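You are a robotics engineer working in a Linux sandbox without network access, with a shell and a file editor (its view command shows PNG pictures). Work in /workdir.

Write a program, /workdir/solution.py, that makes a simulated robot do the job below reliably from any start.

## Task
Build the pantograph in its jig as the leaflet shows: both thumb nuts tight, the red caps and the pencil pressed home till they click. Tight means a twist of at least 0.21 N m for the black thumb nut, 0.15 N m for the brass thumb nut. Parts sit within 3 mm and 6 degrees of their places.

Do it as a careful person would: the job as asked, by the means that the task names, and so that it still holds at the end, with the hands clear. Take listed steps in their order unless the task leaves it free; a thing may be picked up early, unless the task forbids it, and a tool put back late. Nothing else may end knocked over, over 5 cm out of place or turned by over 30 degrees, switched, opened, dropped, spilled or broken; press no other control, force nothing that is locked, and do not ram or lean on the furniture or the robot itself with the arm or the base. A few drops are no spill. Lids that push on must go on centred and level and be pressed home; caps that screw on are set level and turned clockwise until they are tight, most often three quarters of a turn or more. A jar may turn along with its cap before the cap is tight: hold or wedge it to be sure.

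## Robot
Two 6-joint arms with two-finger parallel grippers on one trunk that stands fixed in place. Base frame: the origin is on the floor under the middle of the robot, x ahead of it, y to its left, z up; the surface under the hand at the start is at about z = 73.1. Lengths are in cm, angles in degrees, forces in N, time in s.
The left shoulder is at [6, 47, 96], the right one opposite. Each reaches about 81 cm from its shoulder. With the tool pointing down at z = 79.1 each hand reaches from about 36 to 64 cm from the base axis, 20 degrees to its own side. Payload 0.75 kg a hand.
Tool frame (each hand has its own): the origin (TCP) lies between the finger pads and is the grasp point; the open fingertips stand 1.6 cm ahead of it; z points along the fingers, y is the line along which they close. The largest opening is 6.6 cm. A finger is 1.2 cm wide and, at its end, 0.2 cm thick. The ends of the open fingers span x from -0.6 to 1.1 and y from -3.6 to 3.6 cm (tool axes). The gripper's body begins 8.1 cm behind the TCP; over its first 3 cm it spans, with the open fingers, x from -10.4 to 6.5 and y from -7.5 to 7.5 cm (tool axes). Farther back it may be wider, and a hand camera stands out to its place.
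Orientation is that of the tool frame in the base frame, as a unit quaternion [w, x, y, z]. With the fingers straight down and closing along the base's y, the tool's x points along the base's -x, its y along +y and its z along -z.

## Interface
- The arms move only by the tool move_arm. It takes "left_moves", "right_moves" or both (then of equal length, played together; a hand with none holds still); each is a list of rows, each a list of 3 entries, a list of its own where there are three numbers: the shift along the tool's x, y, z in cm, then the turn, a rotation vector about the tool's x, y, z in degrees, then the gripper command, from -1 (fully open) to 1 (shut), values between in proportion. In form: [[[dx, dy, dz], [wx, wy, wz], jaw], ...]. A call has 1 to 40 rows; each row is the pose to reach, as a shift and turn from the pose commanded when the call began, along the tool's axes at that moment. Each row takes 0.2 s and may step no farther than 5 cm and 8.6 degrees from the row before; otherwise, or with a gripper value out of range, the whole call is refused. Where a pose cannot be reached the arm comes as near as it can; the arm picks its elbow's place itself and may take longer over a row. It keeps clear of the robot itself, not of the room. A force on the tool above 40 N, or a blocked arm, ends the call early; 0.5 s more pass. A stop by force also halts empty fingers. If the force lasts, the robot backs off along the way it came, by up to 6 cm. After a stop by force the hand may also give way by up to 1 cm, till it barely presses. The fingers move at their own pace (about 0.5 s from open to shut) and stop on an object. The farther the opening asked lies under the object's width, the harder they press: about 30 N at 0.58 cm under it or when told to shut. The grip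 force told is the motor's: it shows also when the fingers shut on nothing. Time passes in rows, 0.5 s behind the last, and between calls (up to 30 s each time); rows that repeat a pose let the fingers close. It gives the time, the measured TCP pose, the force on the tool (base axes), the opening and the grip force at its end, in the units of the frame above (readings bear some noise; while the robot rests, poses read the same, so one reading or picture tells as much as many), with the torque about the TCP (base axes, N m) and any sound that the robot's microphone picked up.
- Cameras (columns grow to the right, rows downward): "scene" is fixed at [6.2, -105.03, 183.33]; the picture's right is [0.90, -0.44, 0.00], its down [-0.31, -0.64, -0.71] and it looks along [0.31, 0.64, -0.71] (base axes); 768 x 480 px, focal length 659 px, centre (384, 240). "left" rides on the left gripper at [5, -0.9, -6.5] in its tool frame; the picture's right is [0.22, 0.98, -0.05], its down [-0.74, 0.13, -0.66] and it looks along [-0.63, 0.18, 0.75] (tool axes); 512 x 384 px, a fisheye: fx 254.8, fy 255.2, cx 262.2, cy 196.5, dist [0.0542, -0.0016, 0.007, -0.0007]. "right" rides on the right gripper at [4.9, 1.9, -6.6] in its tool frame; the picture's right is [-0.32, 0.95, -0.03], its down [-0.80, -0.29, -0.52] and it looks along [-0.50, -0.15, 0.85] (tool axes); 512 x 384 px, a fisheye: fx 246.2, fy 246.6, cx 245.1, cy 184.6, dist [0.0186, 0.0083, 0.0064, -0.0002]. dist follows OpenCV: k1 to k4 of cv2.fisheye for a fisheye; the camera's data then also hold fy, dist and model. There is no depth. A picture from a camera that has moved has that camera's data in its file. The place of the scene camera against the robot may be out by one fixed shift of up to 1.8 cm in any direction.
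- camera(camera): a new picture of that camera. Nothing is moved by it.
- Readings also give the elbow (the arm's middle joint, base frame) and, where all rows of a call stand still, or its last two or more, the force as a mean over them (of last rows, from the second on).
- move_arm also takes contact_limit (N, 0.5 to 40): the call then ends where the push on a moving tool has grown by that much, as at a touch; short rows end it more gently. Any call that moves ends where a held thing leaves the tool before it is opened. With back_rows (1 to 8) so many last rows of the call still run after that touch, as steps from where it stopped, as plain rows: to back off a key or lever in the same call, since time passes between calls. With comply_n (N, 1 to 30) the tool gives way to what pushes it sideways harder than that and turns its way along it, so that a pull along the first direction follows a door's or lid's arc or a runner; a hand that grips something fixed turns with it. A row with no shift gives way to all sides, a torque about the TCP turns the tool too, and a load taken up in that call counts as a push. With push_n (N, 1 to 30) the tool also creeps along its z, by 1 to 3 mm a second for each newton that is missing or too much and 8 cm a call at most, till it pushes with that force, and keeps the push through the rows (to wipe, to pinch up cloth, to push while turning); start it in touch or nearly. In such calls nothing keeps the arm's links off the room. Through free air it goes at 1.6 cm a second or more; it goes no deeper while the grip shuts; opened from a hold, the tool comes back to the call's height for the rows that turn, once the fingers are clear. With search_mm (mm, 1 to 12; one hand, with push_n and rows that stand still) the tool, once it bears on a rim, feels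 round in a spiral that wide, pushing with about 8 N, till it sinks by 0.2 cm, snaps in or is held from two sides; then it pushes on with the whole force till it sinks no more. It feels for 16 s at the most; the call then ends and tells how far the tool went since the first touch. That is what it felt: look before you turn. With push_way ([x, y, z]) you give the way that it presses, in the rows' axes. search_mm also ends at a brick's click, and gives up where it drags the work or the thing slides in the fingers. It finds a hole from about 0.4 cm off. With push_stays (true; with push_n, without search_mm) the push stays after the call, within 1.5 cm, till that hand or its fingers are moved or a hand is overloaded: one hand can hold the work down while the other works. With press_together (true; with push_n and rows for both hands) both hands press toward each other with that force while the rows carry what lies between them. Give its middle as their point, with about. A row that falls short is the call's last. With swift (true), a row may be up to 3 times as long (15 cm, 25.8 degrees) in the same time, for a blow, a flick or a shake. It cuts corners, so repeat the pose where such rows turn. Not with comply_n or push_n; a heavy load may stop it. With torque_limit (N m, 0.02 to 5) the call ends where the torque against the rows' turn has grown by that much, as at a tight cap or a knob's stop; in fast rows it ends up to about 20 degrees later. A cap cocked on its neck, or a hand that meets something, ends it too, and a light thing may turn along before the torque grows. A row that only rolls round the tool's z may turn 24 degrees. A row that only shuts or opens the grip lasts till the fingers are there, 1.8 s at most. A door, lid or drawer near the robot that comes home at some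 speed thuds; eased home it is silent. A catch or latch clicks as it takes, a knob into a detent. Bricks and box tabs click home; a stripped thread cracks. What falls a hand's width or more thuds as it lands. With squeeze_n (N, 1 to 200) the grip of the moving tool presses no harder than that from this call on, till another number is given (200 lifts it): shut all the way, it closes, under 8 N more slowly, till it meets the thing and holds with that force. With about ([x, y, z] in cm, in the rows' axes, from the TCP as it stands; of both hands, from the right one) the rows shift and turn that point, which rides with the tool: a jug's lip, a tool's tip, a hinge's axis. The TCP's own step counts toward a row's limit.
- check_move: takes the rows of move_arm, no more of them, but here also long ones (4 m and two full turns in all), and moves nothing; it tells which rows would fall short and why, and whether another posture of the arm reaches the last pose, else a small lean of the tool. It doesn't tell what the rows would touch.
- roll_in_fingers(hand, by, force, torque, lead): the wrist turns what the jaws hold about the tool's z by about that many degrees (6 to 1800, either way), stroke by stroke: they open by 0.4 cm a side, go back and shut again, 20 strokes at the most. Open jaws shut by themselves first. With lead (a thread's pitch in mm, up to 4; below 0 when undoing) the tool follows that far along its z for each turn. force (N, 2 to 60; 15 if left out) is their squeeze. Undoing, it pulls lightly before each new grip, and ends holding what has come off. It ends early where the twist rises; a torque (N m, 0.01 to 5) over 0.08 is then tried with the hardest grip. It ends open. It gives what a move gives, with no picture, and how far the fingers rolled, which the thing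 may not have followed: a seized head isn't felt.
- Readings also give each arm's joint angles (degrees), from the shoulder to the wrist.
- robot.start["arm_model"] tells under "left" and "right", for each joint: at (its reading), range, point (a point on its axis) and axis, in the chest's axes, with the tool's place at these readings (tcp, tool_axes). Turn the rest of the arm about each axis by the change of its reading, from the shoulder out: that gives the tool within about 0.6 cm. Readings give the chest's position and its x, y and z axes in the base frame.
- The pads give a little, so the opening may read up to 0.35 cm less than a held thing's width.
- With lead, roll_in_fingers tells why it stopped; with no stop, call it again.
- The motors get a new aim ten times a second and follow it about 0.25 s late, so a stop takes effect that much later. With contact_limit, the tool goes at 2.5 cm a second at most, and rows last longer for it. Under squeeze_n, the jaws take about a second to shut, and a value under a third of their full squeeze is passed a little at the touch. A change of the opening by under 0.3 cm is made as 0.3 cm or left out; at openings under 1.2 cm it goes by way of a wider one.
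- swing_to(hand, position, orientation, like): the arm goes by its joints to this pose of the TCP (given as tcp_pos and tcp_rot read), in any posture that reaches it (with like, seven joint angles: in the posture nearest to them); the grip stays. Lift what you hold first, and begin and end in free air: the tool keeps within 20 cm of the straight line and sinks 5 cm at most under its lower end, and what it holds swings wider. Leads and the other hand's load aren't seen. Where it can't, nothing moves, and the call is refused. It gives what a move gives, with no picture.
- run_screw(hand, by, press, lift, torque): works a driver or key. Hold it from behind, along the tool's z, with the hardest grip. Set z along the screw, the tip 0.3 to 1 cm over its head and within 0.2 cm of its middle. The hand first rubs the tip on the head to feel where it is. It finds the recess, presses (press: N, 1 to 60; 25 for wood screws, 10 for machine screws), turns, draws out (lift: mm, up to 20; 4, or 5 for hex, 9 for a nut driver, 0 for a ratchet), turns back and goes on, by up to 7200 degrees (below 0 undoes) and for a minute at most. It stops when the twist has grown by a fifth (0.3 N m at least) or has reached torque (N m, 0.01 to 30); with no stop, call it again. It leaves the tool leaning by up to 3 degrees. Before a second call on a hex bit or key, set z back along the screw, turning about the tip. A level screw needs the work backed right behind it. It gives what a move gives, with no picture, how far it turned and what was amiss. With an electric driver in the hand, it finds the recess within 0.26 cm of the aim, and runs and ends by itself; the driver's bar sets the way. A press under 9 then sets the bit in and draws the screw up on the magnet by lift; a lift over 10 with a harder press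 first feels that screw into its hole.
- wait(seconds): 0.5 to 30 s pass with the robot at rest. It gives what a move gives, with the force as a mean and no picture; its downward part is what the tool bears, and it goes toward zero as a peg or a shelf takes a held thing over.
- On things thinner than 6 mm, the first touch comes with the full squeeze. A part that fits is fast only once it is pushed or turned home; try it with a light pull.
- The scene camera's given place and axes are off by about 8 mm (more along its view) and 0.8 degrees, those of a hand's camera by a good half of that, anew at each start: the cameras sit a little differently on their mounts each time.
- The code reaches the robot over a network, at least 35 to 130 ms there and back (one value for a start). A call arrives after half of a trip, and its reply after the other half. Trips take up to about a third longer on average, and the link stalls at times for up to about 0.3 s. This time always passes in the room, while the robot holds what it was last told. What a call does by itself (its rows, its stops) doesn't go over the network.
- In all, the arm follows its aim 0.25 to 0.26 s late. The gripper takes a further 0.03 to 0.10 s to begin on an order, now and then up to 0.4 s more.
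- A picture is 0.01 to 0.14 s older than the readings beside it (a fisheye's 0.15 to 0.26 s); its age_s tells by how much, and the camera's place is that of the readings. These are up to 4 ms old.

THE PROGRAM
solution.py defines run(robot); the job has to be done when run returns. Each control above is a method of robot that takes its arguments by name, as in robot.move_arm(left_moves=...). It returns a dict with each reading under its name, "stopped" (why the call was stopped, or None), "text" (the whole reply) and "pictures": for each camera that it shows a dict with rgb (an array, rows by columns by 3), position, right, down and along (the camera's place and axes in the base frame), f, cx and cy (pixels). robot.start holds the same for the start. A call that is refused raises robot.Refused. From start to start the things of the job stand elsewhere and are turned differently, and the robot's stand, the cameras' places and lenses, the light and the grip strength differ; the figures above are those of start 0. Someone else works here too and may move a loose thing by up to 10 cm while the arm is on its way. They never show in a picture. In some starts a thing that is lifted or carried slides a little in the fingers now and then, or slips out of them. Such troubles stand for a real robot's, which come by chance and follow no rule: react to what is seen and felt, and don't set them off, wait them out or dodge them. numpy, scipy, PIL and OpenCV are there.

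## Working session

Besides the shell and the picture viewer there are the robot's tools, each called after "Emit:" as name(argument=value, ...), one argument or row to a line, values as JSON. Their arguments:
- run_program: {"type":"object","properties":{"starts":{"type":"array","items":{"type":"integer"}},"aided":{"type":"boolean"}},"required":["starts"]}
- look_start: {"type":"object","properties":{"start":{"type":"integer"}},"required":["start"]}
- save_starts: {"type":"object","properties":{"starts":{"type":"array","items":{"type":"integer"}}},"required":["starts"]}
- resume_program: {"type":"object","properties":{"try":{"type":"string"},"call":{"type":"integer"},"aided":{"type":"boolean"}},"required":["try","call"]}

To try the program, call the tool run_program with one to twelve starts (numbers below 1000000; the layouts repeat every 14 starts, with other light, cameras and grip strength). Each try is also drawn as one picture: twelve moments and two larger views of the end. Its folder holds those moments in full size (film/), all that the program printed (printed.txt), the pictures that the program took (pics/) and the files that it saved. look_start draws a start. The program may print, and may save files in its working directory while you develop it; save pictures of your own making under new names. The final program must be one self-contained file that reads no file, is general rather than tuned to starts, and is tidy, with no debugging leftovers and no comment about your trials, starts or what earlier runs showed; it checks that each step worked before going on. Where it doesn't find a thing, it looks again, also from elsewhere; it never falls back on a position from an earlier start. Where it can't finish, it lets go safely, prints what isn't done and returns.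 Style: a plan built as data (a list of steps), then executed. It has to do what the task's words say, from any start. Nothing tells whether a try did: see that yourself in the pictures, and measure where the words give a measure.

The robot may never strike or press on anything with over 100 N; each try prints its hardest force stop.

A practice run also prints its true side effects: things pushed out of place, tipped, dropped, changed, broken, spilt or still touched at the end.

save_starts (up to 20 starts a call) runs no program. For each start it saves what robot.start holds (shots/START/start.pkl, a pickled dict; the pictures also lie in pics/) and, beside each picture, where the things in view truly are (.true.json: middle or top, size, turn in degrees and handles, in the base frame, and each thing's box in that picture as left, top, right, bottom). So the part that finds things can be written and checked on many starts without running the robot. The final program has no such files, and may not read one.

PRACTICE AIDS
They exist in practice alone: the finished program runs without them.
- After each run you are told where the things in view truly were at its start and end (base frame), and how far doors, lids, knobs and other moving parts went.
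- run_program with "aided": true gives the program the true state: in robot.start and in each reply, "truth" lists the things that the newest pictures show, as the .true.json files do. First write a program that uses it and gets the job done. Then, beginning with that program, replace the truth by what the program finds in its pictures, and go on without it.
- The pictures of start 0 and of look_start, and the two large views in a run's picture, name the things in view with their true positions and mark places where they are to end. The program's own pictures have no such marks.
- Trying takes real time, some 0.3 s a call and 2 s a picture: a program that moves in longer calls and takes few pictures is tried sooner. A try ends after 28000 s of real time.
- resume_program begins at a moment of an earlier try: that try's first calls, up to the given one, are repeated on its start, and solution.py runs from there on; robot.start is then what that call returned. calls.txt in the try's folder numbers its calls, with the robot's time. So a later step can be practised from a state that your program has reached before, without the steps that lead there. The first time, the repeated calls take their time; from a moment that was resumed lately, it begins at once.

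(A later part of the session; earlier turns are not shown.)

```bash
cd /workdir && cat src/90_plan.py src/85_fasten.py
```

```text
# -------------------------------------------------------------------- the job

# The leaflet's steps: the part, the stations under its ends, and its height over the plate; how much
# higher it first meets what it goes into or onto; how much higher it rests till it is made fast, and by what.
Step = namedtuple("Step", "part stations height entry proud fasten", defaults=(0, None))
PLAN = [
    Step("anchor block", ["anchor"], 0, .62),
    Step("tracer pin", ["tracer"], 0, .6),
    Step("pivot pin", ["apex"], 0, .845),
    Step("pivot pin", ["left"], 0, .845),
    Step("pivot pin", ["right"], 0, .845),
    Step("anchor bar", ["anchor", "apex"], DECK, 2.26),
    Step("short bar", ["tracer", "right"], DECK, 2.26),
    Step("short bar", ["tracer", "left"], DECK + BAR, 1.64),
    Step("pencil bar", ["apex", "pencil"], DECK + BAR, 1.64),
    Step("red cap", ["apex"], DECK + 2 * BAR, 1.03, .15, Fastener.press_cap),
    Step("red cap", ["left"], DECK + 2 * BAR, 1.03, .15, Fastener.press_cap),
    Step("red cap", ["right"], DECK + 2 * BAR, 1.03, .15, Fastener.press_cap),
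    Step("brass thumb nut", ["tracer"], DECK + 2 * BAR, .86, .7, Fastener.screw),
    Step("black thumb nut", ["anchor"], DECK + BAR, 1., .84, Fastener.screw),
    Step("pencil", ["pencil"], .12, 3.98, .12, Fastener.press_pencil),
]


class Builder(Fastener):
    """Carries out the steps."""

    def place_of(self, step):
        ends = np.array([STATIONS[name] for name in step.stations])
        heading = bearing(ends[1] - ends[0]) if len(ends) > 1 else 90
        return self.jig.T @ pose(np.append(ends.mean(0), step.height) * self.scale) @ turn(2, heading)

    def witness(self, arm, part, anew=True):
        """A view of the part from the hand that works on it, and one from the other hand."""
        other, views = self.other(arm), [self.picture(arm)]
        if not anew:
            return views + [self.picture(other)]
        points = apply(part.T, part.solid.inner)
        return self.look(other, points, 11 + part.solid.radius, 1, views, skip=[part])

    def st(self, arm, mouth, word):  #D
        d, axes = difference(arm.held.T, mouth), arm.outward(mouth)  #D
        print("   " + word, d[:3] @ axes, np.degrees(d[3:] @ axes).round(1), (arm.force @ axes).round())  #D
  #D
    def goals(self, step):
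        """The ways to bring a part to its place.  Leaning towards the arm, it reaches a far place best."""
        ways = {"anchor block": [(0, 2.5, 0)], "tracer pin": [(0, 5, 0)], "pencil": [(2.1, 0, 0)],
                "pivot pin": [(0, 9, 0), (.1, -10, 1)] + [(.4, -cant, cant / 4) for cant in (12.5, 15, 17.5, 20)],
                "red cap": [(.3, 0, 0)] + [(.55, -cant, 2 + cant / 3) for cant in (2.5, 5, 7.5, 10, 12.5, 15)]}
        return [Goal(raised(self.place_of(step), high * self.scale), cant, cost)
                for high, cant, cost in ways.get(step.part, [(step.proud + .15, 0, 0)])]

    def sweep(self, arm, mouth, cant):
        """Dips the held part's low edge into its socket and slides it to the wall; returns whether it sank."""
        axes, block = arm.outward(mouth), arm.held.name == "anchor block"
        aside = self.random.normal(0, .03)
        outs = (-.45, -.7, -.05) if block else (-.1, -.4, 0) if cant > 0 else (.15, .15, -.35)
        ups = (1. if arm.held.name in POINTED else .5, -.3, -.6)
        above, landed, swept = (pose(axes @ (out, aside, up)) @ mouth for out, up in zip(outs, ups))
        arm.settle(above, arm.grip, .1, .2)
        self.st(arm, mouth, "settled")  #D
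        arm.creep(landed, arm.grip, pace=.2)
        self.st(arm, mouth, "landed")  #D
        arm.creep(swept, arm.grip, pace=.04)
        self.st(arm, mouth, "swept")  #D
        arm.creep(raised(mouth, -.7), arm.grip, pace=.1)
        self.st(arm, mouth, "sunk")  #D
        return (arm.held.T - mouth)[2, 3] < (-.35 if block else -.2)

    def tug(self, arm):
        """Whether the held part resists a light pull to the side."""
        start = arm.held.T
        axes = arm.outward(start)
        arm.creep(pose(axes @ (0, 1, -.03)) @ start, arm.grip)
        moved = (arm.held.T - start)[:3, 3] @ axes[:, 1]
        print("   tug", (arm.held.T - start)[:3, 3] @ axes)  #D
        if moved < .3:
            arm.creep(start, arm.grip)
        return moved < .3

    def lower(self, arm, T):
        """Takes the held part down to T bit by bit, so as not to force it; returns whether it got there."""
        stalls = 0
        while stalls < 3:
            gap = (arm.held.T - T)[:3, 3]
            if length(gap[:2]) > .45 or gap[2] < .22:
                return length(gap[:2]) < .45
            arm.creep(raised(T, max(gap[2] - .7, -.1)), arm.grip, pace=.15)
            self.st(arm, T, "lower")  #D
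            stalls += (arm.held.T - T)[2, 3] > gap[2] - .15
        return False

    def peck(self, arm, mouth):
        """Sets the held part on what it goes onto, a few times if need be; returns whether it went on.

        Pressed down, a part slides away from the arm, so it is landed short.  A nut that has caught
        its thread has hardly sunk, but would take the linkage along if it were lifted again.
        """
        part = arm.held
        ends = np.outer([-1, 1], X) * max(0, part.solid.high[0] - 1.7)
        for spread in (0, .03, .05, .07):
            spot = pose(arm.outward(mouth) @ self.random.normal((-.1, 0, 0), (spread, spread, 0))) @ mouth
            arm.settle(raised(spot, .7 if part.name in TIGHT else .3), arm.grip, .08, .2, points=ends)
            self.st(arm, mouth, "settled")  #D
            for depth in (.15, .55):
                arm.creep(raised(spot, -depth), arm.grip, pace=.1)
                self.st(arm, mouth, "pecked")  #D
            sunk = (mouth - part.T)[2, 3]
            if (sunk > .04 or self.tug(arm)) if part.name in TIGHT else sunk > .23:
                return True
        return False

    def insert(self, arm, step):
        """Lowers the held part till it goes in; returns the pose that it is to have there."""
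        part, seat = arm.held, self.place_of(step)[2, 3]
        clear = 1.7 if part.name in POINTED or part.solid.radius > 10 else 1.1
        for look in range(6):
            goal = self.placing(arm, self.goals(step))
            mouth = raised(canted(arm, goal), seat + step.entry * self.scale - goal.T[2, 3])
            self.hover(arm, canted(arm, goal), arm.grip, (mouth - goal.T)[2, 3] + clear)
            before = arm.grip
            seen = self.in_hand(arm, self.witness(arm, part, anew=look % 2 == 0))
            print("   grip", difference(arm.grip, before) * [1, 1, 1, 57, 57, 57], "m %.2f" % part.match, arm.q.round(1), goal.cant, "" if seen else "in_hand failed")  #D
            if not seen and look < 2 or length(difference(arm.grip, before)[3:]) > .07:
                continue
            if step.height == 0:
                done = self.sweep(arm, mouth, goal.cant)
            else:
                done = self.peck(arm, mouth) and (part.name in TIGHT or self.lower(arm, canted(arm, goal)))
            if done:
                return raised(goal.T, seat - goal.T[2, 3])
        raise Failed(f"the {part.name} does not go in")

    def inspect(self, part, T, anew=False):
        """Looks for the part at about T: with the hands that are near, or else from new places."""
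        part.T = raised(T, .1)
        part.slack = resting(.08, .1 / part.solid.radius, .3, .1 / max(part.solid.radius, 2))
        views = [self.picture(arm) for arm in self.arms if not anew and not self.parked(arm)]
        part.astray = len(views) < 2 or not self.confirm(views, part, .45)
        if part.astray:
            arm = min(self.arms, key=lambda arm: length(part.middle - SHOULDER[arm.side]))
            views = self.look(arm, apply(part.T, part.solid.inner), 11 + part.solid.radius,
                              1 if views else 3, views, skip=[part])
            part.astray = not self.confirm(views, part, .45)
        print("   seated", not part.astray, "%.2f" % part.match, part.seen, difference(part.T, T) * [1, 1, 1, 57, 57, 57])  #D

    def sits(self, part, T):
        """Whether the part was last seen at T, or lower."""
        if part.astray:
            return False
        marks = np.array([-X, X, Z]) * (part.solid.high if part.solid.symmetry < ROUND else 2 * Z)
        gaps = apply(part.T, marks) - apply(T @ part.solid.spins, marks)
        return bool(((length(gaps[..., :2]) < .4) & (gaps[..., 2] < .2)).all(1).any())

    def recover(self):
        """Puts down what the hands still hold."""
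        for arm in self.arms:
            if arm.held:
                self.set_down(arm, self.halts(arm.held))

    def attempt(self, step, part):
        """One go at a step, from whatever state the part is in; returns whether the step is done."""
        goal, proud = self.place_of(step), step.proud * self.scale
        begun = raised(goal, proud + .6 * (part.name in TIGHT))
        self.recover()
        if part.setbacks and length(part.middle - apply(goal, part.solid.middle)) < 5:
            self.inspect(part, goal if part.fast else raised(goal, proud), anew=True)
        if not part.fast and not self.sits(part, begun):
            arm = self.fetch(part, self.goals(step))
            T = self.insert(arm, step)
            self.let_go(arm)
            arm.withdraw()
            self.inspect(part, raised(T, proud))
        if step.fasten and not part.fast and self.sits(part, begun):
            step.fasten(self, part, goal).withdraw()
            self.inspect(part, goal)
        return self.sits(part, goal) and (part.fast or not step.fasten)

    def carry_out(self, step):
        """Tries a step till it is seen to be done."""
        spare = [part for part in self.parts if part.name == step.part and not part.built]
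        part = min(spare, key=lambda part: length(part.middle - self.place_of(step)[:3, 3]) + 100 * part.astray)
        for part.setbacks in range(6):
            try:
                part.built, trouble = self.attempt(step, part), f"the {part.name} does not sit as it should"
            except (Failed, self.robot.Refused) as failure:
                trouble = str(failure)
            if part.built:
                return
            print("   TROUBLE", step.stations, trouble)  #D
        raise Failed(trouble)

    def retire(self):
        """Empties the hands and takes them clear of the work."""
        for arm in sorted(self.arms, key=lambda arm: not arm.held) * 2:
            try:
                self.recover()
                self.park(arm)
            except (Failed, self.robot.Refused) as trouble:
                print("Clearing the hands:", trouble)
                if arm.held:
                    self.let_go(arm)


def run(robot):
    builder, steps = Builder(robot), list(PLAN)
    try:
        builder.calibrate()
        builder.survey()
        while steps:
            print(checkpoint(builder), steps[0].part, steps[0].stations)  #D
            builder.carry_out(steps[0])
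            steps.pop(0)
        print(checkpoint(builder), "end")  #D
        print("The pantograph is built.")
    except (Failed, robot.Refused) as trouble:
        print("Stopped:", trouble)
        print("Not done:", ", ".join(f"{step.part} at {'-'.join(step.stations)}" for step in steps))
    builder.retire()
# --------------------------------------------------------------- making fast

TIGHT = {"brass thumb nut": .15, "black thumb nut": .21}     # N m
THREAD = .1                                                  # how far a nut sinks in a turn


class Fastener(Handler):
    """Presses parts home and tightens nuts."""

    def touch(self, cap, arms):
        """Brings the shut fingertips of one of the arms down on a cap, as its `grip`; returns arm and pose."""
        top, leans, choices = pose(apply(cap.T, cap.solid.high * Z)), np.arange(0, 68, 1.5), []
        tips = FINGERTIP + np.outer(leans > 0, .4 * X)
        for arm, short in itertools.product(arms, (0, .2, .4, .6)):
            spot = pose(-short * arm.outward(top)[:, 0]) @ top
            tools = spot @ leaning(bearing(top[:3, 3] - SHOULDER[arm.side]), leans, 0) @ pose(-tips)
            q = arm.joints_for(tools)
            costs = self.hindrance(arm, q, tools, np.array(0.), self.things(cap)) + 40 * short**2
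            costs += np.fmax(q[:, 1] - arm.offsets[1] - 66, 0)**2
            choices.append((costs.min(), arm, tools[costs.argmin()], spot))
        cost, arm, tool, spot = min(choices, key=lambda choice: choice[0])
        if not np.isfinite(cost):
            raise Failed(f"no fingertip gets at the {cap.name}")
        arm.opening, arm.grip = 0, inv(tool) @ spot
        self.hover(arm, spot, arm.grip, 1.5)
        arm.settle(raised(spot, .3), arm.grip, .1, .2, tries=4)
        arm.creep(raised(spot, -.1), arm.grip, pace=.1)
        print("   touch", arm.side, arm.q.round(1), (arm.tool @ arm.grip - top)[:3, 3] @ arm.outward(top))  #D
        return arm, spot

    def push(self, arm, T):
        """Bears down ever harder, rocking a little so that nothing binds; returns whether it clicked."""
        arm.heard, q, out = "", arm.q, 0
        for force in (5, 10, 14, 18, 22, 26, 29, 32):
            going = arm.bear([q] * 6, force, out + 5 * np.array([0, -1, -1, 1, 1, 0]))
            drift = (arm.tool @ arm.grip - T)[:3, 3] @ arm.outward(T)
            print("   F%d" % force, "%.1f" % out, drift, (arm.force @ arm.outward(T)).round())  #D
            if not going or "snap" in arm.heard or arm.force[2] > 33 or length(drift) > .9:
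                break
            out = np.clip(out - 15 * drift[0], -10, 10)
        arm.ease()
        return "snap" in arm.heard

    def press_cap(self, cap, T):
        arm, top = self.touch(cap, self.arms)
        cap.fast = self.push(arm, top)
        return arm

    def press_pencil(self, pencil, T):
        """The pencil's bar would tip over its rest, so the left hand holds the linkage down meanwhile."""
        left, right = self.arms
        cap = max((part for part in self.parts if part.name == "red cap"), key=lambda part: part.T[1, 3])
        self.take_hold(pencil, [right])
        q = self.touch(cap, [left])[0].q
        for force in (5, 10, 14):
            left.bear([q] * 2, force)
        pencil.fast = self.push(right, pencil.T)
        left.ease()
        left.withdraw()
        right.settle(pose((T - pencil.T)[:3, 3] * (1, 1, 0)) @ pencil.T, right.grip, .08, .3, tries=3)
        self.let_go(right)
        return right

    def wrench(self, T):
        """The arm, and the nut's frame on its tool, that best suit turning a nut at T."""
        choices = []
        for arm, lean in itertools.product(self.arms, range(0, 40, 5)):
            axes = leaning(bearing(T[:3, 3] - SHOULDER[arm.side]), lean, 0)
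            tool = pose(T[:3, 3] + .65 * Z) @ axes @ pose(.2 * X * (lean == 0) - FINGERTIP)
            cost = strain(arm, arm.joints_for(tool), tool) + lean / 6 + 2 * (lean > 0)
            choices.append((cost, arm, inv(tool) @ T))
        return min(choices, key=lambda choice: choice[0])[1:]

    def tighten(self, arm, grip, torque):
        """Turns on by little steps; returns whether the nut came to bear the torque."""
        aim, start, twists = arm.aim, arm.q, [0]
        for q in arm.arc(arm.tool @ grip, grip, -3)[:25]:
            if not arm.play([aim + q - start] * 2):
                break
            twists.append(arm.twist)
            if np.mean(twists[-2:]) > torque:
                break
        print("   twists", np.array(twists))  #D
        return np.mean(twists[-2:]) > torque

    def screw(self, nut, T):
        """Runs a nut that sits on its stud down, stroke by stroke, till it is tight with a good margin."""
        arm, grip = self.wrench(T)
        width, height = nut.solid.widths[0], nut.T[2, 3] - T[2, 3]
        self.park(self.other(arm))
        arm.opening = width + SLOT
        while height > -.4 and not nut.fast:
            place = raised(T, max(height, 0))
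            if (arm.adrift or length((arm.tool @ grip - place)[:3, 3]) > 1
                    or abs(arm.q[1] - arm.joints_for(place @ inv(grip))[1]) > 2):
                self.hover(arm, place, grip, 2)
                arm.creep(raised(place, .5), grip)
            arm.follow(arm.arc(raised(place, .5), grip, 7.5))
            arm.settle(pose(place[:3, 3]) @ turn(2, bearing((arm.tool @ grip)[:3, 0])), grip, .1, .15, tries=3)
            arm.fingers(0)
            if abs(arm.width - width) > .4:
                nut.astray = True
                self.let_go(arm)
                raise Failed(f"the fingers missed the {nut.name}")
            stroke = arm.arc(arm.tool @ grip, grip, -6)
            arm.trim[:] = 0
            if not arm.bear(stroke, 6, torque_limit=.08):
                nut.fast = self.tighten(arm, grip, 1.5 * TIGHT[nut.name] + .03)
            print("   stroke", len(stroke), difference(arm.tool @ grip, T)[:3], arm.q[[1, 2, 5]].round(1), "%.1f" % tilt(arm.tool @ grip), arm.force.round(), "%.2f" % arm.twist)  #D
            height -= THREAD * max(len(stroke), 8) / 60
            arm.ease()
            self.let_go(arm)
        return arm
```

```bash
cd /workdir && cat src/70_planner.py src/80_handling.py src/40_arm.py
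```

```text
# ------------------------------------------------------------ choosing grasps

SLOT = 1.3                               # how much wider than a part the fingers open round it
HOP = 7.                                 # the cost of setting a part down and taking it anew
Hop = namedtuple("Hop", "arm grasp width to")
# A pose to let a part go in, with how far its top then leans away from the arm, and what speaks against it.
Goal = namedtuple("Goal", "T cant cost", defaults=(0, 0))


def canted(arm, goal):
    return nudge(goal.T, np.r_[0, 0, 0, arm.outward(goal.T)[:, 1] * np.radians(goal.cant)])


def strain(arm, q, tools):
    """What speaks against postures: a stretched arm moves jerkily, a straight wrist unsteadily."""
    lean = 180 - tilt(tools)
    terms = [(55 - q[..., 2]) / 16, (q[..., 1] - 64) / 5, (15 - q[..., 4]) / 15, (abs(q[..., 3]) - 45) / 25,
             lean / 45, abs(q[..., 5]) / 120, (abs(q[..., 5]) - 150) / 10, abs(tools[..., 2, 1]) * 5]
    cost = sum(np.maximum(term, 0)**2 for term in terms)
    return np.where(arm.reaches(q) & (lean < 75) & (q[..., 4] > -12), cost, np.inf)


def spun(arm, solid, T):
    """The poses that the solid's symmetry makes the same as T; a round one's start square to the arm."""
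    if solid.symmetry == ROUND:
        way = (T[:3, 3] - SHOULDER[arm.side]) * (1, 1, 0) if abs(T[2, 2]) > .85 else Z
        T = T @ turn(2, bearing(T[:3, :3].T @ way))
    return T @ solid.spins


class Planner(Cell):
    """Finds the grasps, and the halts on the table between them, that take a part to its place."""

    def hindrance(self, arm, q, tools, widths, things):
        """The cost of postures in which the fingers stand open round a part."""
        cost = strain(arm, q, tools)
        for width in np.unique(widths):
            some = (cost < 25) & (widths == width)
            if some.any():
                bodies = arm.bodies(q[some], width + SLOT)
                fingers = self.gaps(bodies[:2] + arm.bodies(q[some], width)[:2], things)
                palm = self.gaps(bodies[2:3], things + self.walls)
                cost[some] += np.where((fingers > .1) & (palm > .3), .25 / np.maximum(fingers, .1)
                                       + 1.2 / np.maximum(palm, .3), np.inf)
        return np.where(cost < 25, cost, np.inf)

    def grasp_costs(self, arm, part, T, things):
        """For each grasp of the part at T, the cost and the tool pose of its best spin."""
        solid = part.solid
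        tools = spun(arm, solid, T) @ solid.grasps[:, None]
        cost = self.hindrance(arm, arm.joints_for(tools), tools, solid.widths[:, None], things)
        return cost.min(1) + solid.costs / 2, tools[np.arange(len(cost)), cost.argmin(1)]

    def halts(self, part):
        """Places on the free table before the jig, which both arms reach, to set the part down in."""
        solid = part.solid
        spots = self.ground(np.array([(x, y) for y in (0, -5, 5, -10, 10) for x in (33, 30, 36)]))
        stances = solid.stances[part.name in POINTED:1 if tilt(part.T) < 20 else None]
        things, goals = self.things(part) + self.walls, []
        for stance in stances:
            for heading in solid.headings(stance, 30):
                gaps = self.gaps([(solid, pose(spots) @ heading)], things, floor=-np.inf)
                if gaps.max() > 1.5:
                    goals.append(Goal(pose(spots[gaps.argmax()]) @ heading))
        return goals

    def next_hop(self, part, goals):
        """The first hop of the best route to one of the goals."""
        things, halts = self.things(part), self.halts(part)
        here, tools = zip(*(self.grasp_costs(arm, part, part.T, things) for arm in self.arms))
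        costs = np.array([[self.grasp_costs(arm, part, canted(arm, goal), near)[0] for arm in self.arms]
                          for some, near in ((goals, things), (halts, [self.jig])) for goal in some])
        to_go = np.array([goal.cost for goal in goals] + [np.inf] * len(halts))
        for _ in range(3):
            onward = (costs + to_go[:, None, None]).min(0)
            to_go[len(goals):] = HOP + (costs[len(goals):] + onward).min((1, 2))
        total = np.array(here) + costs + to_go[:, None, None]
        total += self.random.uniform(0, 1.5 * part.setbacks, total.shape[1:])
        if not np.isfinite(total.min()):
            raise Failed(f"no grasp takes the {part.name} to its place")
        to, side, k = np.unravel_index(total.argmin(), total.shape)
        return Hop(self.arms[side], inv(part.T) @ tools[side][k], part.solid.widths[k],
                   halts[to - len(goals)] if to >= len(goals) else None)

    def placing(self, arm, goals):
        """Of the goals, in all the turns that are as good, the one best reached with the part as it is held."""
        poses = np.array([spun(arm, arm.held.solid, canted(arm, goal)) for goal in goals])
        if arm.held.solid.symmetry == ROUND:
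            poses = poses @ turn(2, 90 - bearing(arm.grip[1, :3]))
        for short in (0, .2, .4, .8, 1.5):
            tools = pose(-short * arm.outward(goals[0].T)[:, 0]) @ poses @ inv(arm.grip)
            q = arm.joints_for(tools)
            cost = np.minimum(self.hindrance(arm, q, tools, np.array(arm.width), self.things(arm.held)),
                              strain(arm, q, tools) + 25) + np.array([[goal.cost] for goal in goals])
            if np.isfinite(cost.min()):
                k, spin = np.unravel_index(cost.argmin(), cost.shape)
                return goals[k]._replace(T=goals[k].T @ inv(canted(arm, goals[k])) @ poses[k, spin])
        raise Failed(f"the {arm.held.name} cannot reach its place as it is held")


# ---------------------------------------------------------------- handling


class Handler(Planner):
    """Takes parts up, carries them and lets them go."""

    def hover(self, arm, T, grip, height):
        """Brings `grip` that high over T, with the shoulder already as it should be at T."""
        tool = T @ inv(grip)
        inward = unit(SHOULDER[arm.side] - tool[:3, 3])
        starts = arm.joints_for(pose(np.outer([0, .5, 1, 2, 4], inward)) @ tool)
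        starts = starts[np.isfinite(starts).all(1)]
        if not len(starts):
            raise Failed(f"the {arm.side} arm is too short")
        q = starts[0]
        if abs(q[4]) < 10:
            q = q + q[3] * np.array([0, 0, 0, -1, 0, 1])
        q[1] = min(q[1], HIGHEST[1] + arm.offsets[1])
        q = arm.near(q, raised(T, height), grip=grip, hinge=turn(2, q[0])[:3, 1])
        self.travel(arm, q, rest=2, first=True)

    def refind(self, part):
        """Looks for a part that is not where it was thought to be, ever more widely."""
        last = part.middle
        for misses, (reach, distance) in enumerate(((12, 22), (20, 28), (32, 34))):
            arm = min(self.arms, key=lambda arm: length(last - SHOULDER[arm.side]))
            self.park(self.other(arm))
            views = self.look(arm, self.ground(last[None]), distance, 4, floor=12, skip=[part])
            if self.search(views, part, last, reach, misses):
                return
        raise Failed(f"the {part.name} is nowhere to be seen")

    def grasp(self, part, hop):
        arm = hop.arm
        arm.opening = min(hop.width + SLOT, OPEN)
        self.hover(arm, part.T @ hop.grasp, np.eye(4), 2.5)
        part.slack = resting(.1, .12 / part.solid.radius, .03, .004)
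        if not self.confirm([self.picture(arm)], part, .45):
            part.astray = True
            raise Failed(f"the {part.name} is not where it was")
        tip = pose(FINGERTIP)
        target = part.T @ hop.grasp @ tip
        arm.creep(raised(target, .4), tip, pace=.6)
        arm.settle(target, tip, .09, .1, tries=4)
        arm.fingers(0)
        if not hop.width - .7 < arm.width < hop.width + .25 or arm.width < .1:
            arm.fingers(min(hop.width + SLOT, OPEN))
            part.astray = True
            raise Failed(f"the fingers missed the {part.name}")
        arm.held, arm.grip, arm.heard = part, inv(arm.tool) @ part.T, ""
        arm.grip[1, 3] = 0
        part.T = arm.tool @ arm.grip
        print("   picked", arm.side, "w %.2f/%.2f" % (arm.width, hop.width), "m %.2f" % part.match, "lean %d" % (180 - tilt(hop.grasp)), apply(inv(arm.grip), FINGERTIP), apply(hop.grasp, FINGERTIP))  #D

    def take_hold(self, part, arms):
        """Grasps the part where it is, with whichever of the arms does that best."""
        costs, tools = map(np.array, zip(*(self.grasp_costs(arm, part, part.T, self.things(part)) for arm in arms)))
        if not np.isfinite(costs.min()):
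            raise Failed(f"no hand gets at the {part.name}")
        side, k = np.unravel_index(costs.argmin(), costs.shape)
        self.grasp(part, Hop(arms[side], inv(part.T) @ tools[side, k], part.solid.widths[k], None))
        return arms[side]

    def in_hand(self, arm, views):
        """Finds how the held part sits in the fingers: about as it did, or else slid a good way."""
        part, tool, fits = arm.held, arm.tool, []
        lever = part.T[:3, 3] - apply(tool, FINGERTIP - .4 * Z)
        swing = min(1, 4 / part.solid.radius)
        for loose in (1, 4):
            shifts = [np.r_[shift, 0, 0, 0] for shift in (tool[:3, :3] * (.1 * loose, .05, .1 * loose)).T]
            spins = (tool[:3, :3] * (.03, .05 * loose, .03) * swing).T
            part.slack = np.array(shifts + [np.r_[np.cross(spin, lever), spin] for spin in spins]).T
            part.T = tool @ arm.grip
            if self.confirm(views, part, .5):
                fits.append((part.match - .015 * loose, part.T))
        if fits:
            part.match, part.T = max(fits, key=lambda found: found[0])
            arm.grip = inv(tool) @ part.T
        return bool(fits)

    def let_go(self, arm):
        arm.held = None
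        arm.fingers(min(arm.width + SLOT, OPEN))

    def set_down(self, arm, goals):
        part, T = arm.held, self.placing(arm, goals).T
        self.hover(arm, T, arm.grip, 1.2)
        self.in_hand(arm, [self.picture(arm)])
        arm.settle(raised(T, .1), arm.grip, .3, .1, tries=3)
        self.let_go(arm)
        part.T = pose(np.append(part.T[:2, 3], T[2, 3]), T[:3, :3])
        arm.withdraw()
        self.park(arm)

    def fetch(self, part, goals):
        """Returns the arm that holds the part in a grasp with which it reaches a goal."""
        for _ in range(4):
            if part.astray:
                self.refind(part)
            hop = self.next_hop(part, goals)
            self.grasp(part, hop)
            hop.arm.creep(raised(part.T, 4.6 if part.name == "pencil" else 1.5), hop.arm.grip)
            if hop.to is None:
                return hop.arm
            self.set_down(hop.arm, [hop.to])
        raise Failed(f"the {part.name} does not come to lie as it should")


# -------------------------------------------------------------------- arms

OPEN = 6.6
PARKED = np.array([0, -25, 115, 0, 75, 0.])
DROOP = np.array([0, 0, .26, 0, .1, 0])          # reading less aim, in the middle of the friction
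FRICTION = np.array([.11, 0, .5, .1, .3, .12])
STIFFNESS = np.array([.75, 3.1, 4.5, 1.36, 2, .18])    # N m per degree


def solve(side, q, T, grip=np.eye(4), hinge=None):
    """Joint angles near q that bring `grip`, a frame on the tool, as near as can be to T.

    With a `hinge` the shoulder keeps still, and the tool turns about that axis to make up for it.
    """
    start, q = q, np.array(q, float)
    weight, drag = np.diag([1, 1, 1, 6, 6, 6.]), np.array([.003, .003, .003, .015, .003, .003])**2
    if hinge is not None:
        weight[3:, 3:] -= 5.2 * np.outer(hinge, hinge)
        drag[1] = 900
    for _ in range(8):
        now = forward(side, q) @ grip
        J, gap = weight @ jacobian(side, q, now[:3, 3]), weight @ difference(T, now)
        step = np.linalg.solve(J.T @ J + np.diag(drag + .004 * length(gap[:3])),
                               J.T @ gap + drag * (start - q))
        q += step
        if np.abs(step).max() < .01:
            break
    return q


class Arm:
    """One arm.  Joint angles are the true ones, that is, readings plus calibrated offsets."""

    def __init__(self, robot, side):
        self.robot, self.side = robot, side
        self.offsets = np.zeros(6)
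        self.base = np.eye(4)            # from the arm's own frame to the common one
        self.sag = {-1: 3.4, 1: .3}      # the shoulder's lag when it lifts and when it lowers
        self.trim = np.zeros(6)
        self.opening = OPEN
        self.held, self.grip = None, np.eye(4)
        self.heard = ""
        self.note(robot.start)
        self.aim, self.adrift = self.reading, True
        picture = robot.start["pictures"][side]
        axes = Rotation.from_matrix(np.array([picture[k] for k in ("right", "down", "along")]).T)
        self.mount = inv(self.tool) @ pose(picture["position"], axes.as_matrix())
        self.white = None

    def note(self, reply):
        self.reply, self.reading = reply, read_joints(self.side, reply)
        self.width, self.force = reply[self.side + "_grip_width"], np.array(reply[self.side + "_force"])
        self.heard += "".join(line for line in reply["text"].splitlines() if line.startswith("heard"))
        if self.held:
            self.held.T = self.tool @ self.grip

    @property
    def q(self):
        return self.reading + self.offsets

    @property
    def tool(self):
        return self.tool_at(self.q)

    @property
    def twist(self):
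        """The torque with which the hand turns clockwise about its own axis."""
        return -np.dot(self.reply[self.side + "_ft_torque"], forward(self.side, self.reading)[:3, 2])

    def tool_at(self, q):
        return self.base @ forward(self.side, q)

    def joints_for(self, T):
        return inverse(self.side, inv(self.base) @ T)

    def near(self, q, T, **how):
        return solve(self.side, q, inv(self.base) @ T, **how)

    def outward(self, T):
        """Level axes with x from the shoulder towards T."""
        return turn(2, bearing(T[:3, 3] - SHOULDER[self.side]))[:3, :3]

    def reaches(self, q):
        readings = q - self.offsets
        return ((readings > LOWEST + 3) & (readings < HIGHEST - (3, 0, 3, 3, 3, 3))).all(-1)

    def bodies(self, q, width):
        """The solids of the arm's far end, fingers first, with their poses at the joint angles."""
        frames = links(self.side, q)
        tool = self.base @ frames[5]
        jaws = [pose(sign * Y * width / 2, np.diag([1, sign, 1])) for sign in (1, -1)]
        return [(FINGER, tool @ jaw) for jaw in jaws] + [(PALM, tool), (LOWER_ARM, self.base @ frames[3])]

    def shift(self, q, by):
        """Joint angles from q on that move the tool along a straight line."""
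        T, path, count = self.tool_at(q), [q], int(np.ceil(length(by) / 2))
        for k in range(count):
            path.append(self.near(path[-1], pose(by * ((k + 1) / count)**1.3) @ T))
        return path

    def load(self, q):
        """The weight's moment about the shoulder; about 1 at the jig."""
        frames = links(self.side, q)
        out = [length(frames[k][..., :2, 3] - SHOULDER[self.side][:2]) for k in (1, 3, 5)]
        return np.maximum(.3, (.45 * out[0] + .41 * out[1] + .14 * out[2]) / 43.5)

    def swing(self, aim):
        """Aims at joint readings outright, which also tells exactly what the command is."""
        T = forward(self.side, aim)
        self.note(self.robot.swing_to(
            hand=self.side, position=T[:3, 3].tolist(),
            orientation=np.roll(Rotation.from_matrix(T[:3, :3]).as_quat(), 1).tolist(),
            like=np.insert(aim * JOINT_SIGN[self.side], 2, 0).tolist()))
        self.aim, self.adrift = aim, False

    def play(self, aims, **options):
        """Sends joint aims as rows; returns False if the robot stopped the call."""
        rows, aims = [self.aim], list(np.clip(aims, LOWEST, HIGHEST - .05))
        while aims:
            step = difference(forward(self.side, aims[0]), forward(self.side, rows[-1]))
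            count = int(max(length(step[:3]) / 4.8, length(step[3:]) / .14)) + 1
            if count > 1:
                aims[:1] = np.linspace(rows[-1], aims[0], count + 1)[1:]
            else:
                rows.append(aims.pop(0))
        for first in range(1, len(rows), 40):
            batch = np.array(rows[first:first + 40])
            steps = inv(forward(self.side, self.aim)) @ forward(self.side, batch)
            spins = Rotation.from_matrix(steps[:, :3, :3]).as_rotvec(degrees=True)
            jaw = float(np.clip(1 - 2 * self.opening / OPEN, -1, 1))
            moves = [[step[:3, 3].tolist(), spin.tolist(), jaw] for step, spin in zip(steps, spins)]
            self.note(self.robot.move_arm(**{self.side + "_moves": moves}, **options))
            self.aim = batch[-1]
            if self.reply["stopped"] or "measured one" in self.reply["text"]:
                self.aim, self.adrift = self.reading, True
                if self.held and "left the tool" in self.reply["text"]:
                    part, self.held = self.held, None
                    part.astray = True
                    raise Failed(f"the {part.name} slipped from the fingers")
                return False
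        return True

    def follow(self, path, rest=0, learn=True, **options):
        """Moves along joint angles, one to a row, aiming past them by the joints' friction."""
        path = np.array([self.q, *path])
        moves = np.diff(path, axis=0)
        ways, way = [], np.zeros(6)
        for move in [moves[0], *moves]:
            way = np.clip(way + move / (.3 * FRICTION + .02), -1, 1)
            ways.append(way)
        ways, load = np.array(ways), self.load(path)
        lag = DROOP - FRICTION * ways
        lag[:, 1] = load * np.interp(ways[:, 1], (-1, 1), (self.sag[-1], self.sag[1]))
        aims = path - self.offsets - lag + self.trim
        if abs(aims[0, 1] - self.aim[1]) < .5 or len(path) == 2:
            aims = aims[1:]
        done = self.play([*aims] + [aims[-1]] * rest, **options)
        if done and learn and abs(way[1]) == 1 and abs(path[-1, 1] - path[max(0, len(path) - 5), 1]) > 1:
            sag = (self.reading[1] - self.aim[1]) / load[-1]
            self.sag[way[1]] += np.clip(.3 * (sag - self.sag[way[1]]), -.3, .3)
        return done

    def glide(self, q, rest=0):
        self.trim[:] = 0
        return self.follow(between(self.q, q), rest)

    def creep(self, T, grip, pace=.4, **options):
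        """Takes `grip` straight to T while its friction holds the shoulder; returns the aimed angles."""
        start, path, hinge = self.tool @ grip, [self.q], turn(2, self.q[0])[:3, 1]
        gap = difference(T, start)
        count = int(max(length(gap[:3]) / pace, length(gap[3:]) / .1)) + 1
        for k in range(count):
            path.append(self.near(path[-1], nudge(start, gap * (k + 1) / count), grip=grip, hinge=hinge))
        self.follow(path[1:], **options)
        return path[-1]

    def settle(self, T, grip, across, upright=.12, tries=6, points=np.zeros((1, 3))):
        """Creeps through free air till the points of `grip` are that near to their places."""
        for _ in range(tries):
            miss = self.creep(T, grip) - self.q
            self.trim += np.clip(.35 * miss, -.15, .15) * (1, 0, 1, 1, 1, 1)
            gaps = apply(self.tool @ grip, points) - apply(T, points)
            if length(gaps[:, :2]).max() < across and abs(gaps[:, 2].mean()) < upright:
                return True
        return False

    def bear(self, path, down, outs=0, **options):
        """Presses `grip`, which is in touch, down with about that force (and outwards with `outs`) along a path."""
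        T = forward(self.side, path[0]) @ self.grip
        forces = np.outer(outs, self.outward(T)[:, 0]) - down * Z
        torques = forces @ np.degrees(jacobian(self.side, path[0], T[:3, 3])[:3]) / 100
        lag = DROOP - FRICTION * (0, 0, 1, 0, 0, 0)
        lag[1] = self.load(path[0]) * (.65 * self.sag[1] + .35 * self.sag[-1])
        return self.play(path - self.offsets - lag + self.trim + torques / STIFFNESS, **options)

    def ease(self):
        """Stops bearing down."""
        if not self.adrift:
            self.follow([self.q], rest=1)

    def withdraw(self):
        self.creep(raised(self.tool, 2.5), np.eye(4))

    def arc(self, T, grip, pace):
        """Joint angles that turn `grip` about the vertical through T, as far as a still shoulder allows."""
        heading, path, leans = bearing((self.tool @ grip)[:3, 0]), [self.q], [90]
        while True:
            hinge = (forward(self.side, path[-1]) if tilt(grip) < 177 else turn(2, self.q[0]))[:3, 1]
            q = self.near(path[-1], pose(T[:3, 3]) @ turn(2, heading + pace * len(path)), grip=grip, hinge=hinge)
            leans.append(tilt(self.tool_at(q) @ grip))
            if abs(q[5]) > max(166, abs(path[-1][5])) or leans[-1] > max(4.5, leans[-2]):
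                return path[1:] or path
            path.append(q)

    def fingers(self, opening, **options):
        self.opening = opening
        self.play([self.aim] * 2, **options)


def between(a, b):
    """Joint angles from after a up to b, in steps that make an easy pace."""
    span = np.abs(b - a)
    count = int(max(span[:3].max() / 3, span[3:5].max() / 6, span[5] / 7.5)) + 1
    return np.linspace(a, b, count + 1)[1:]
```

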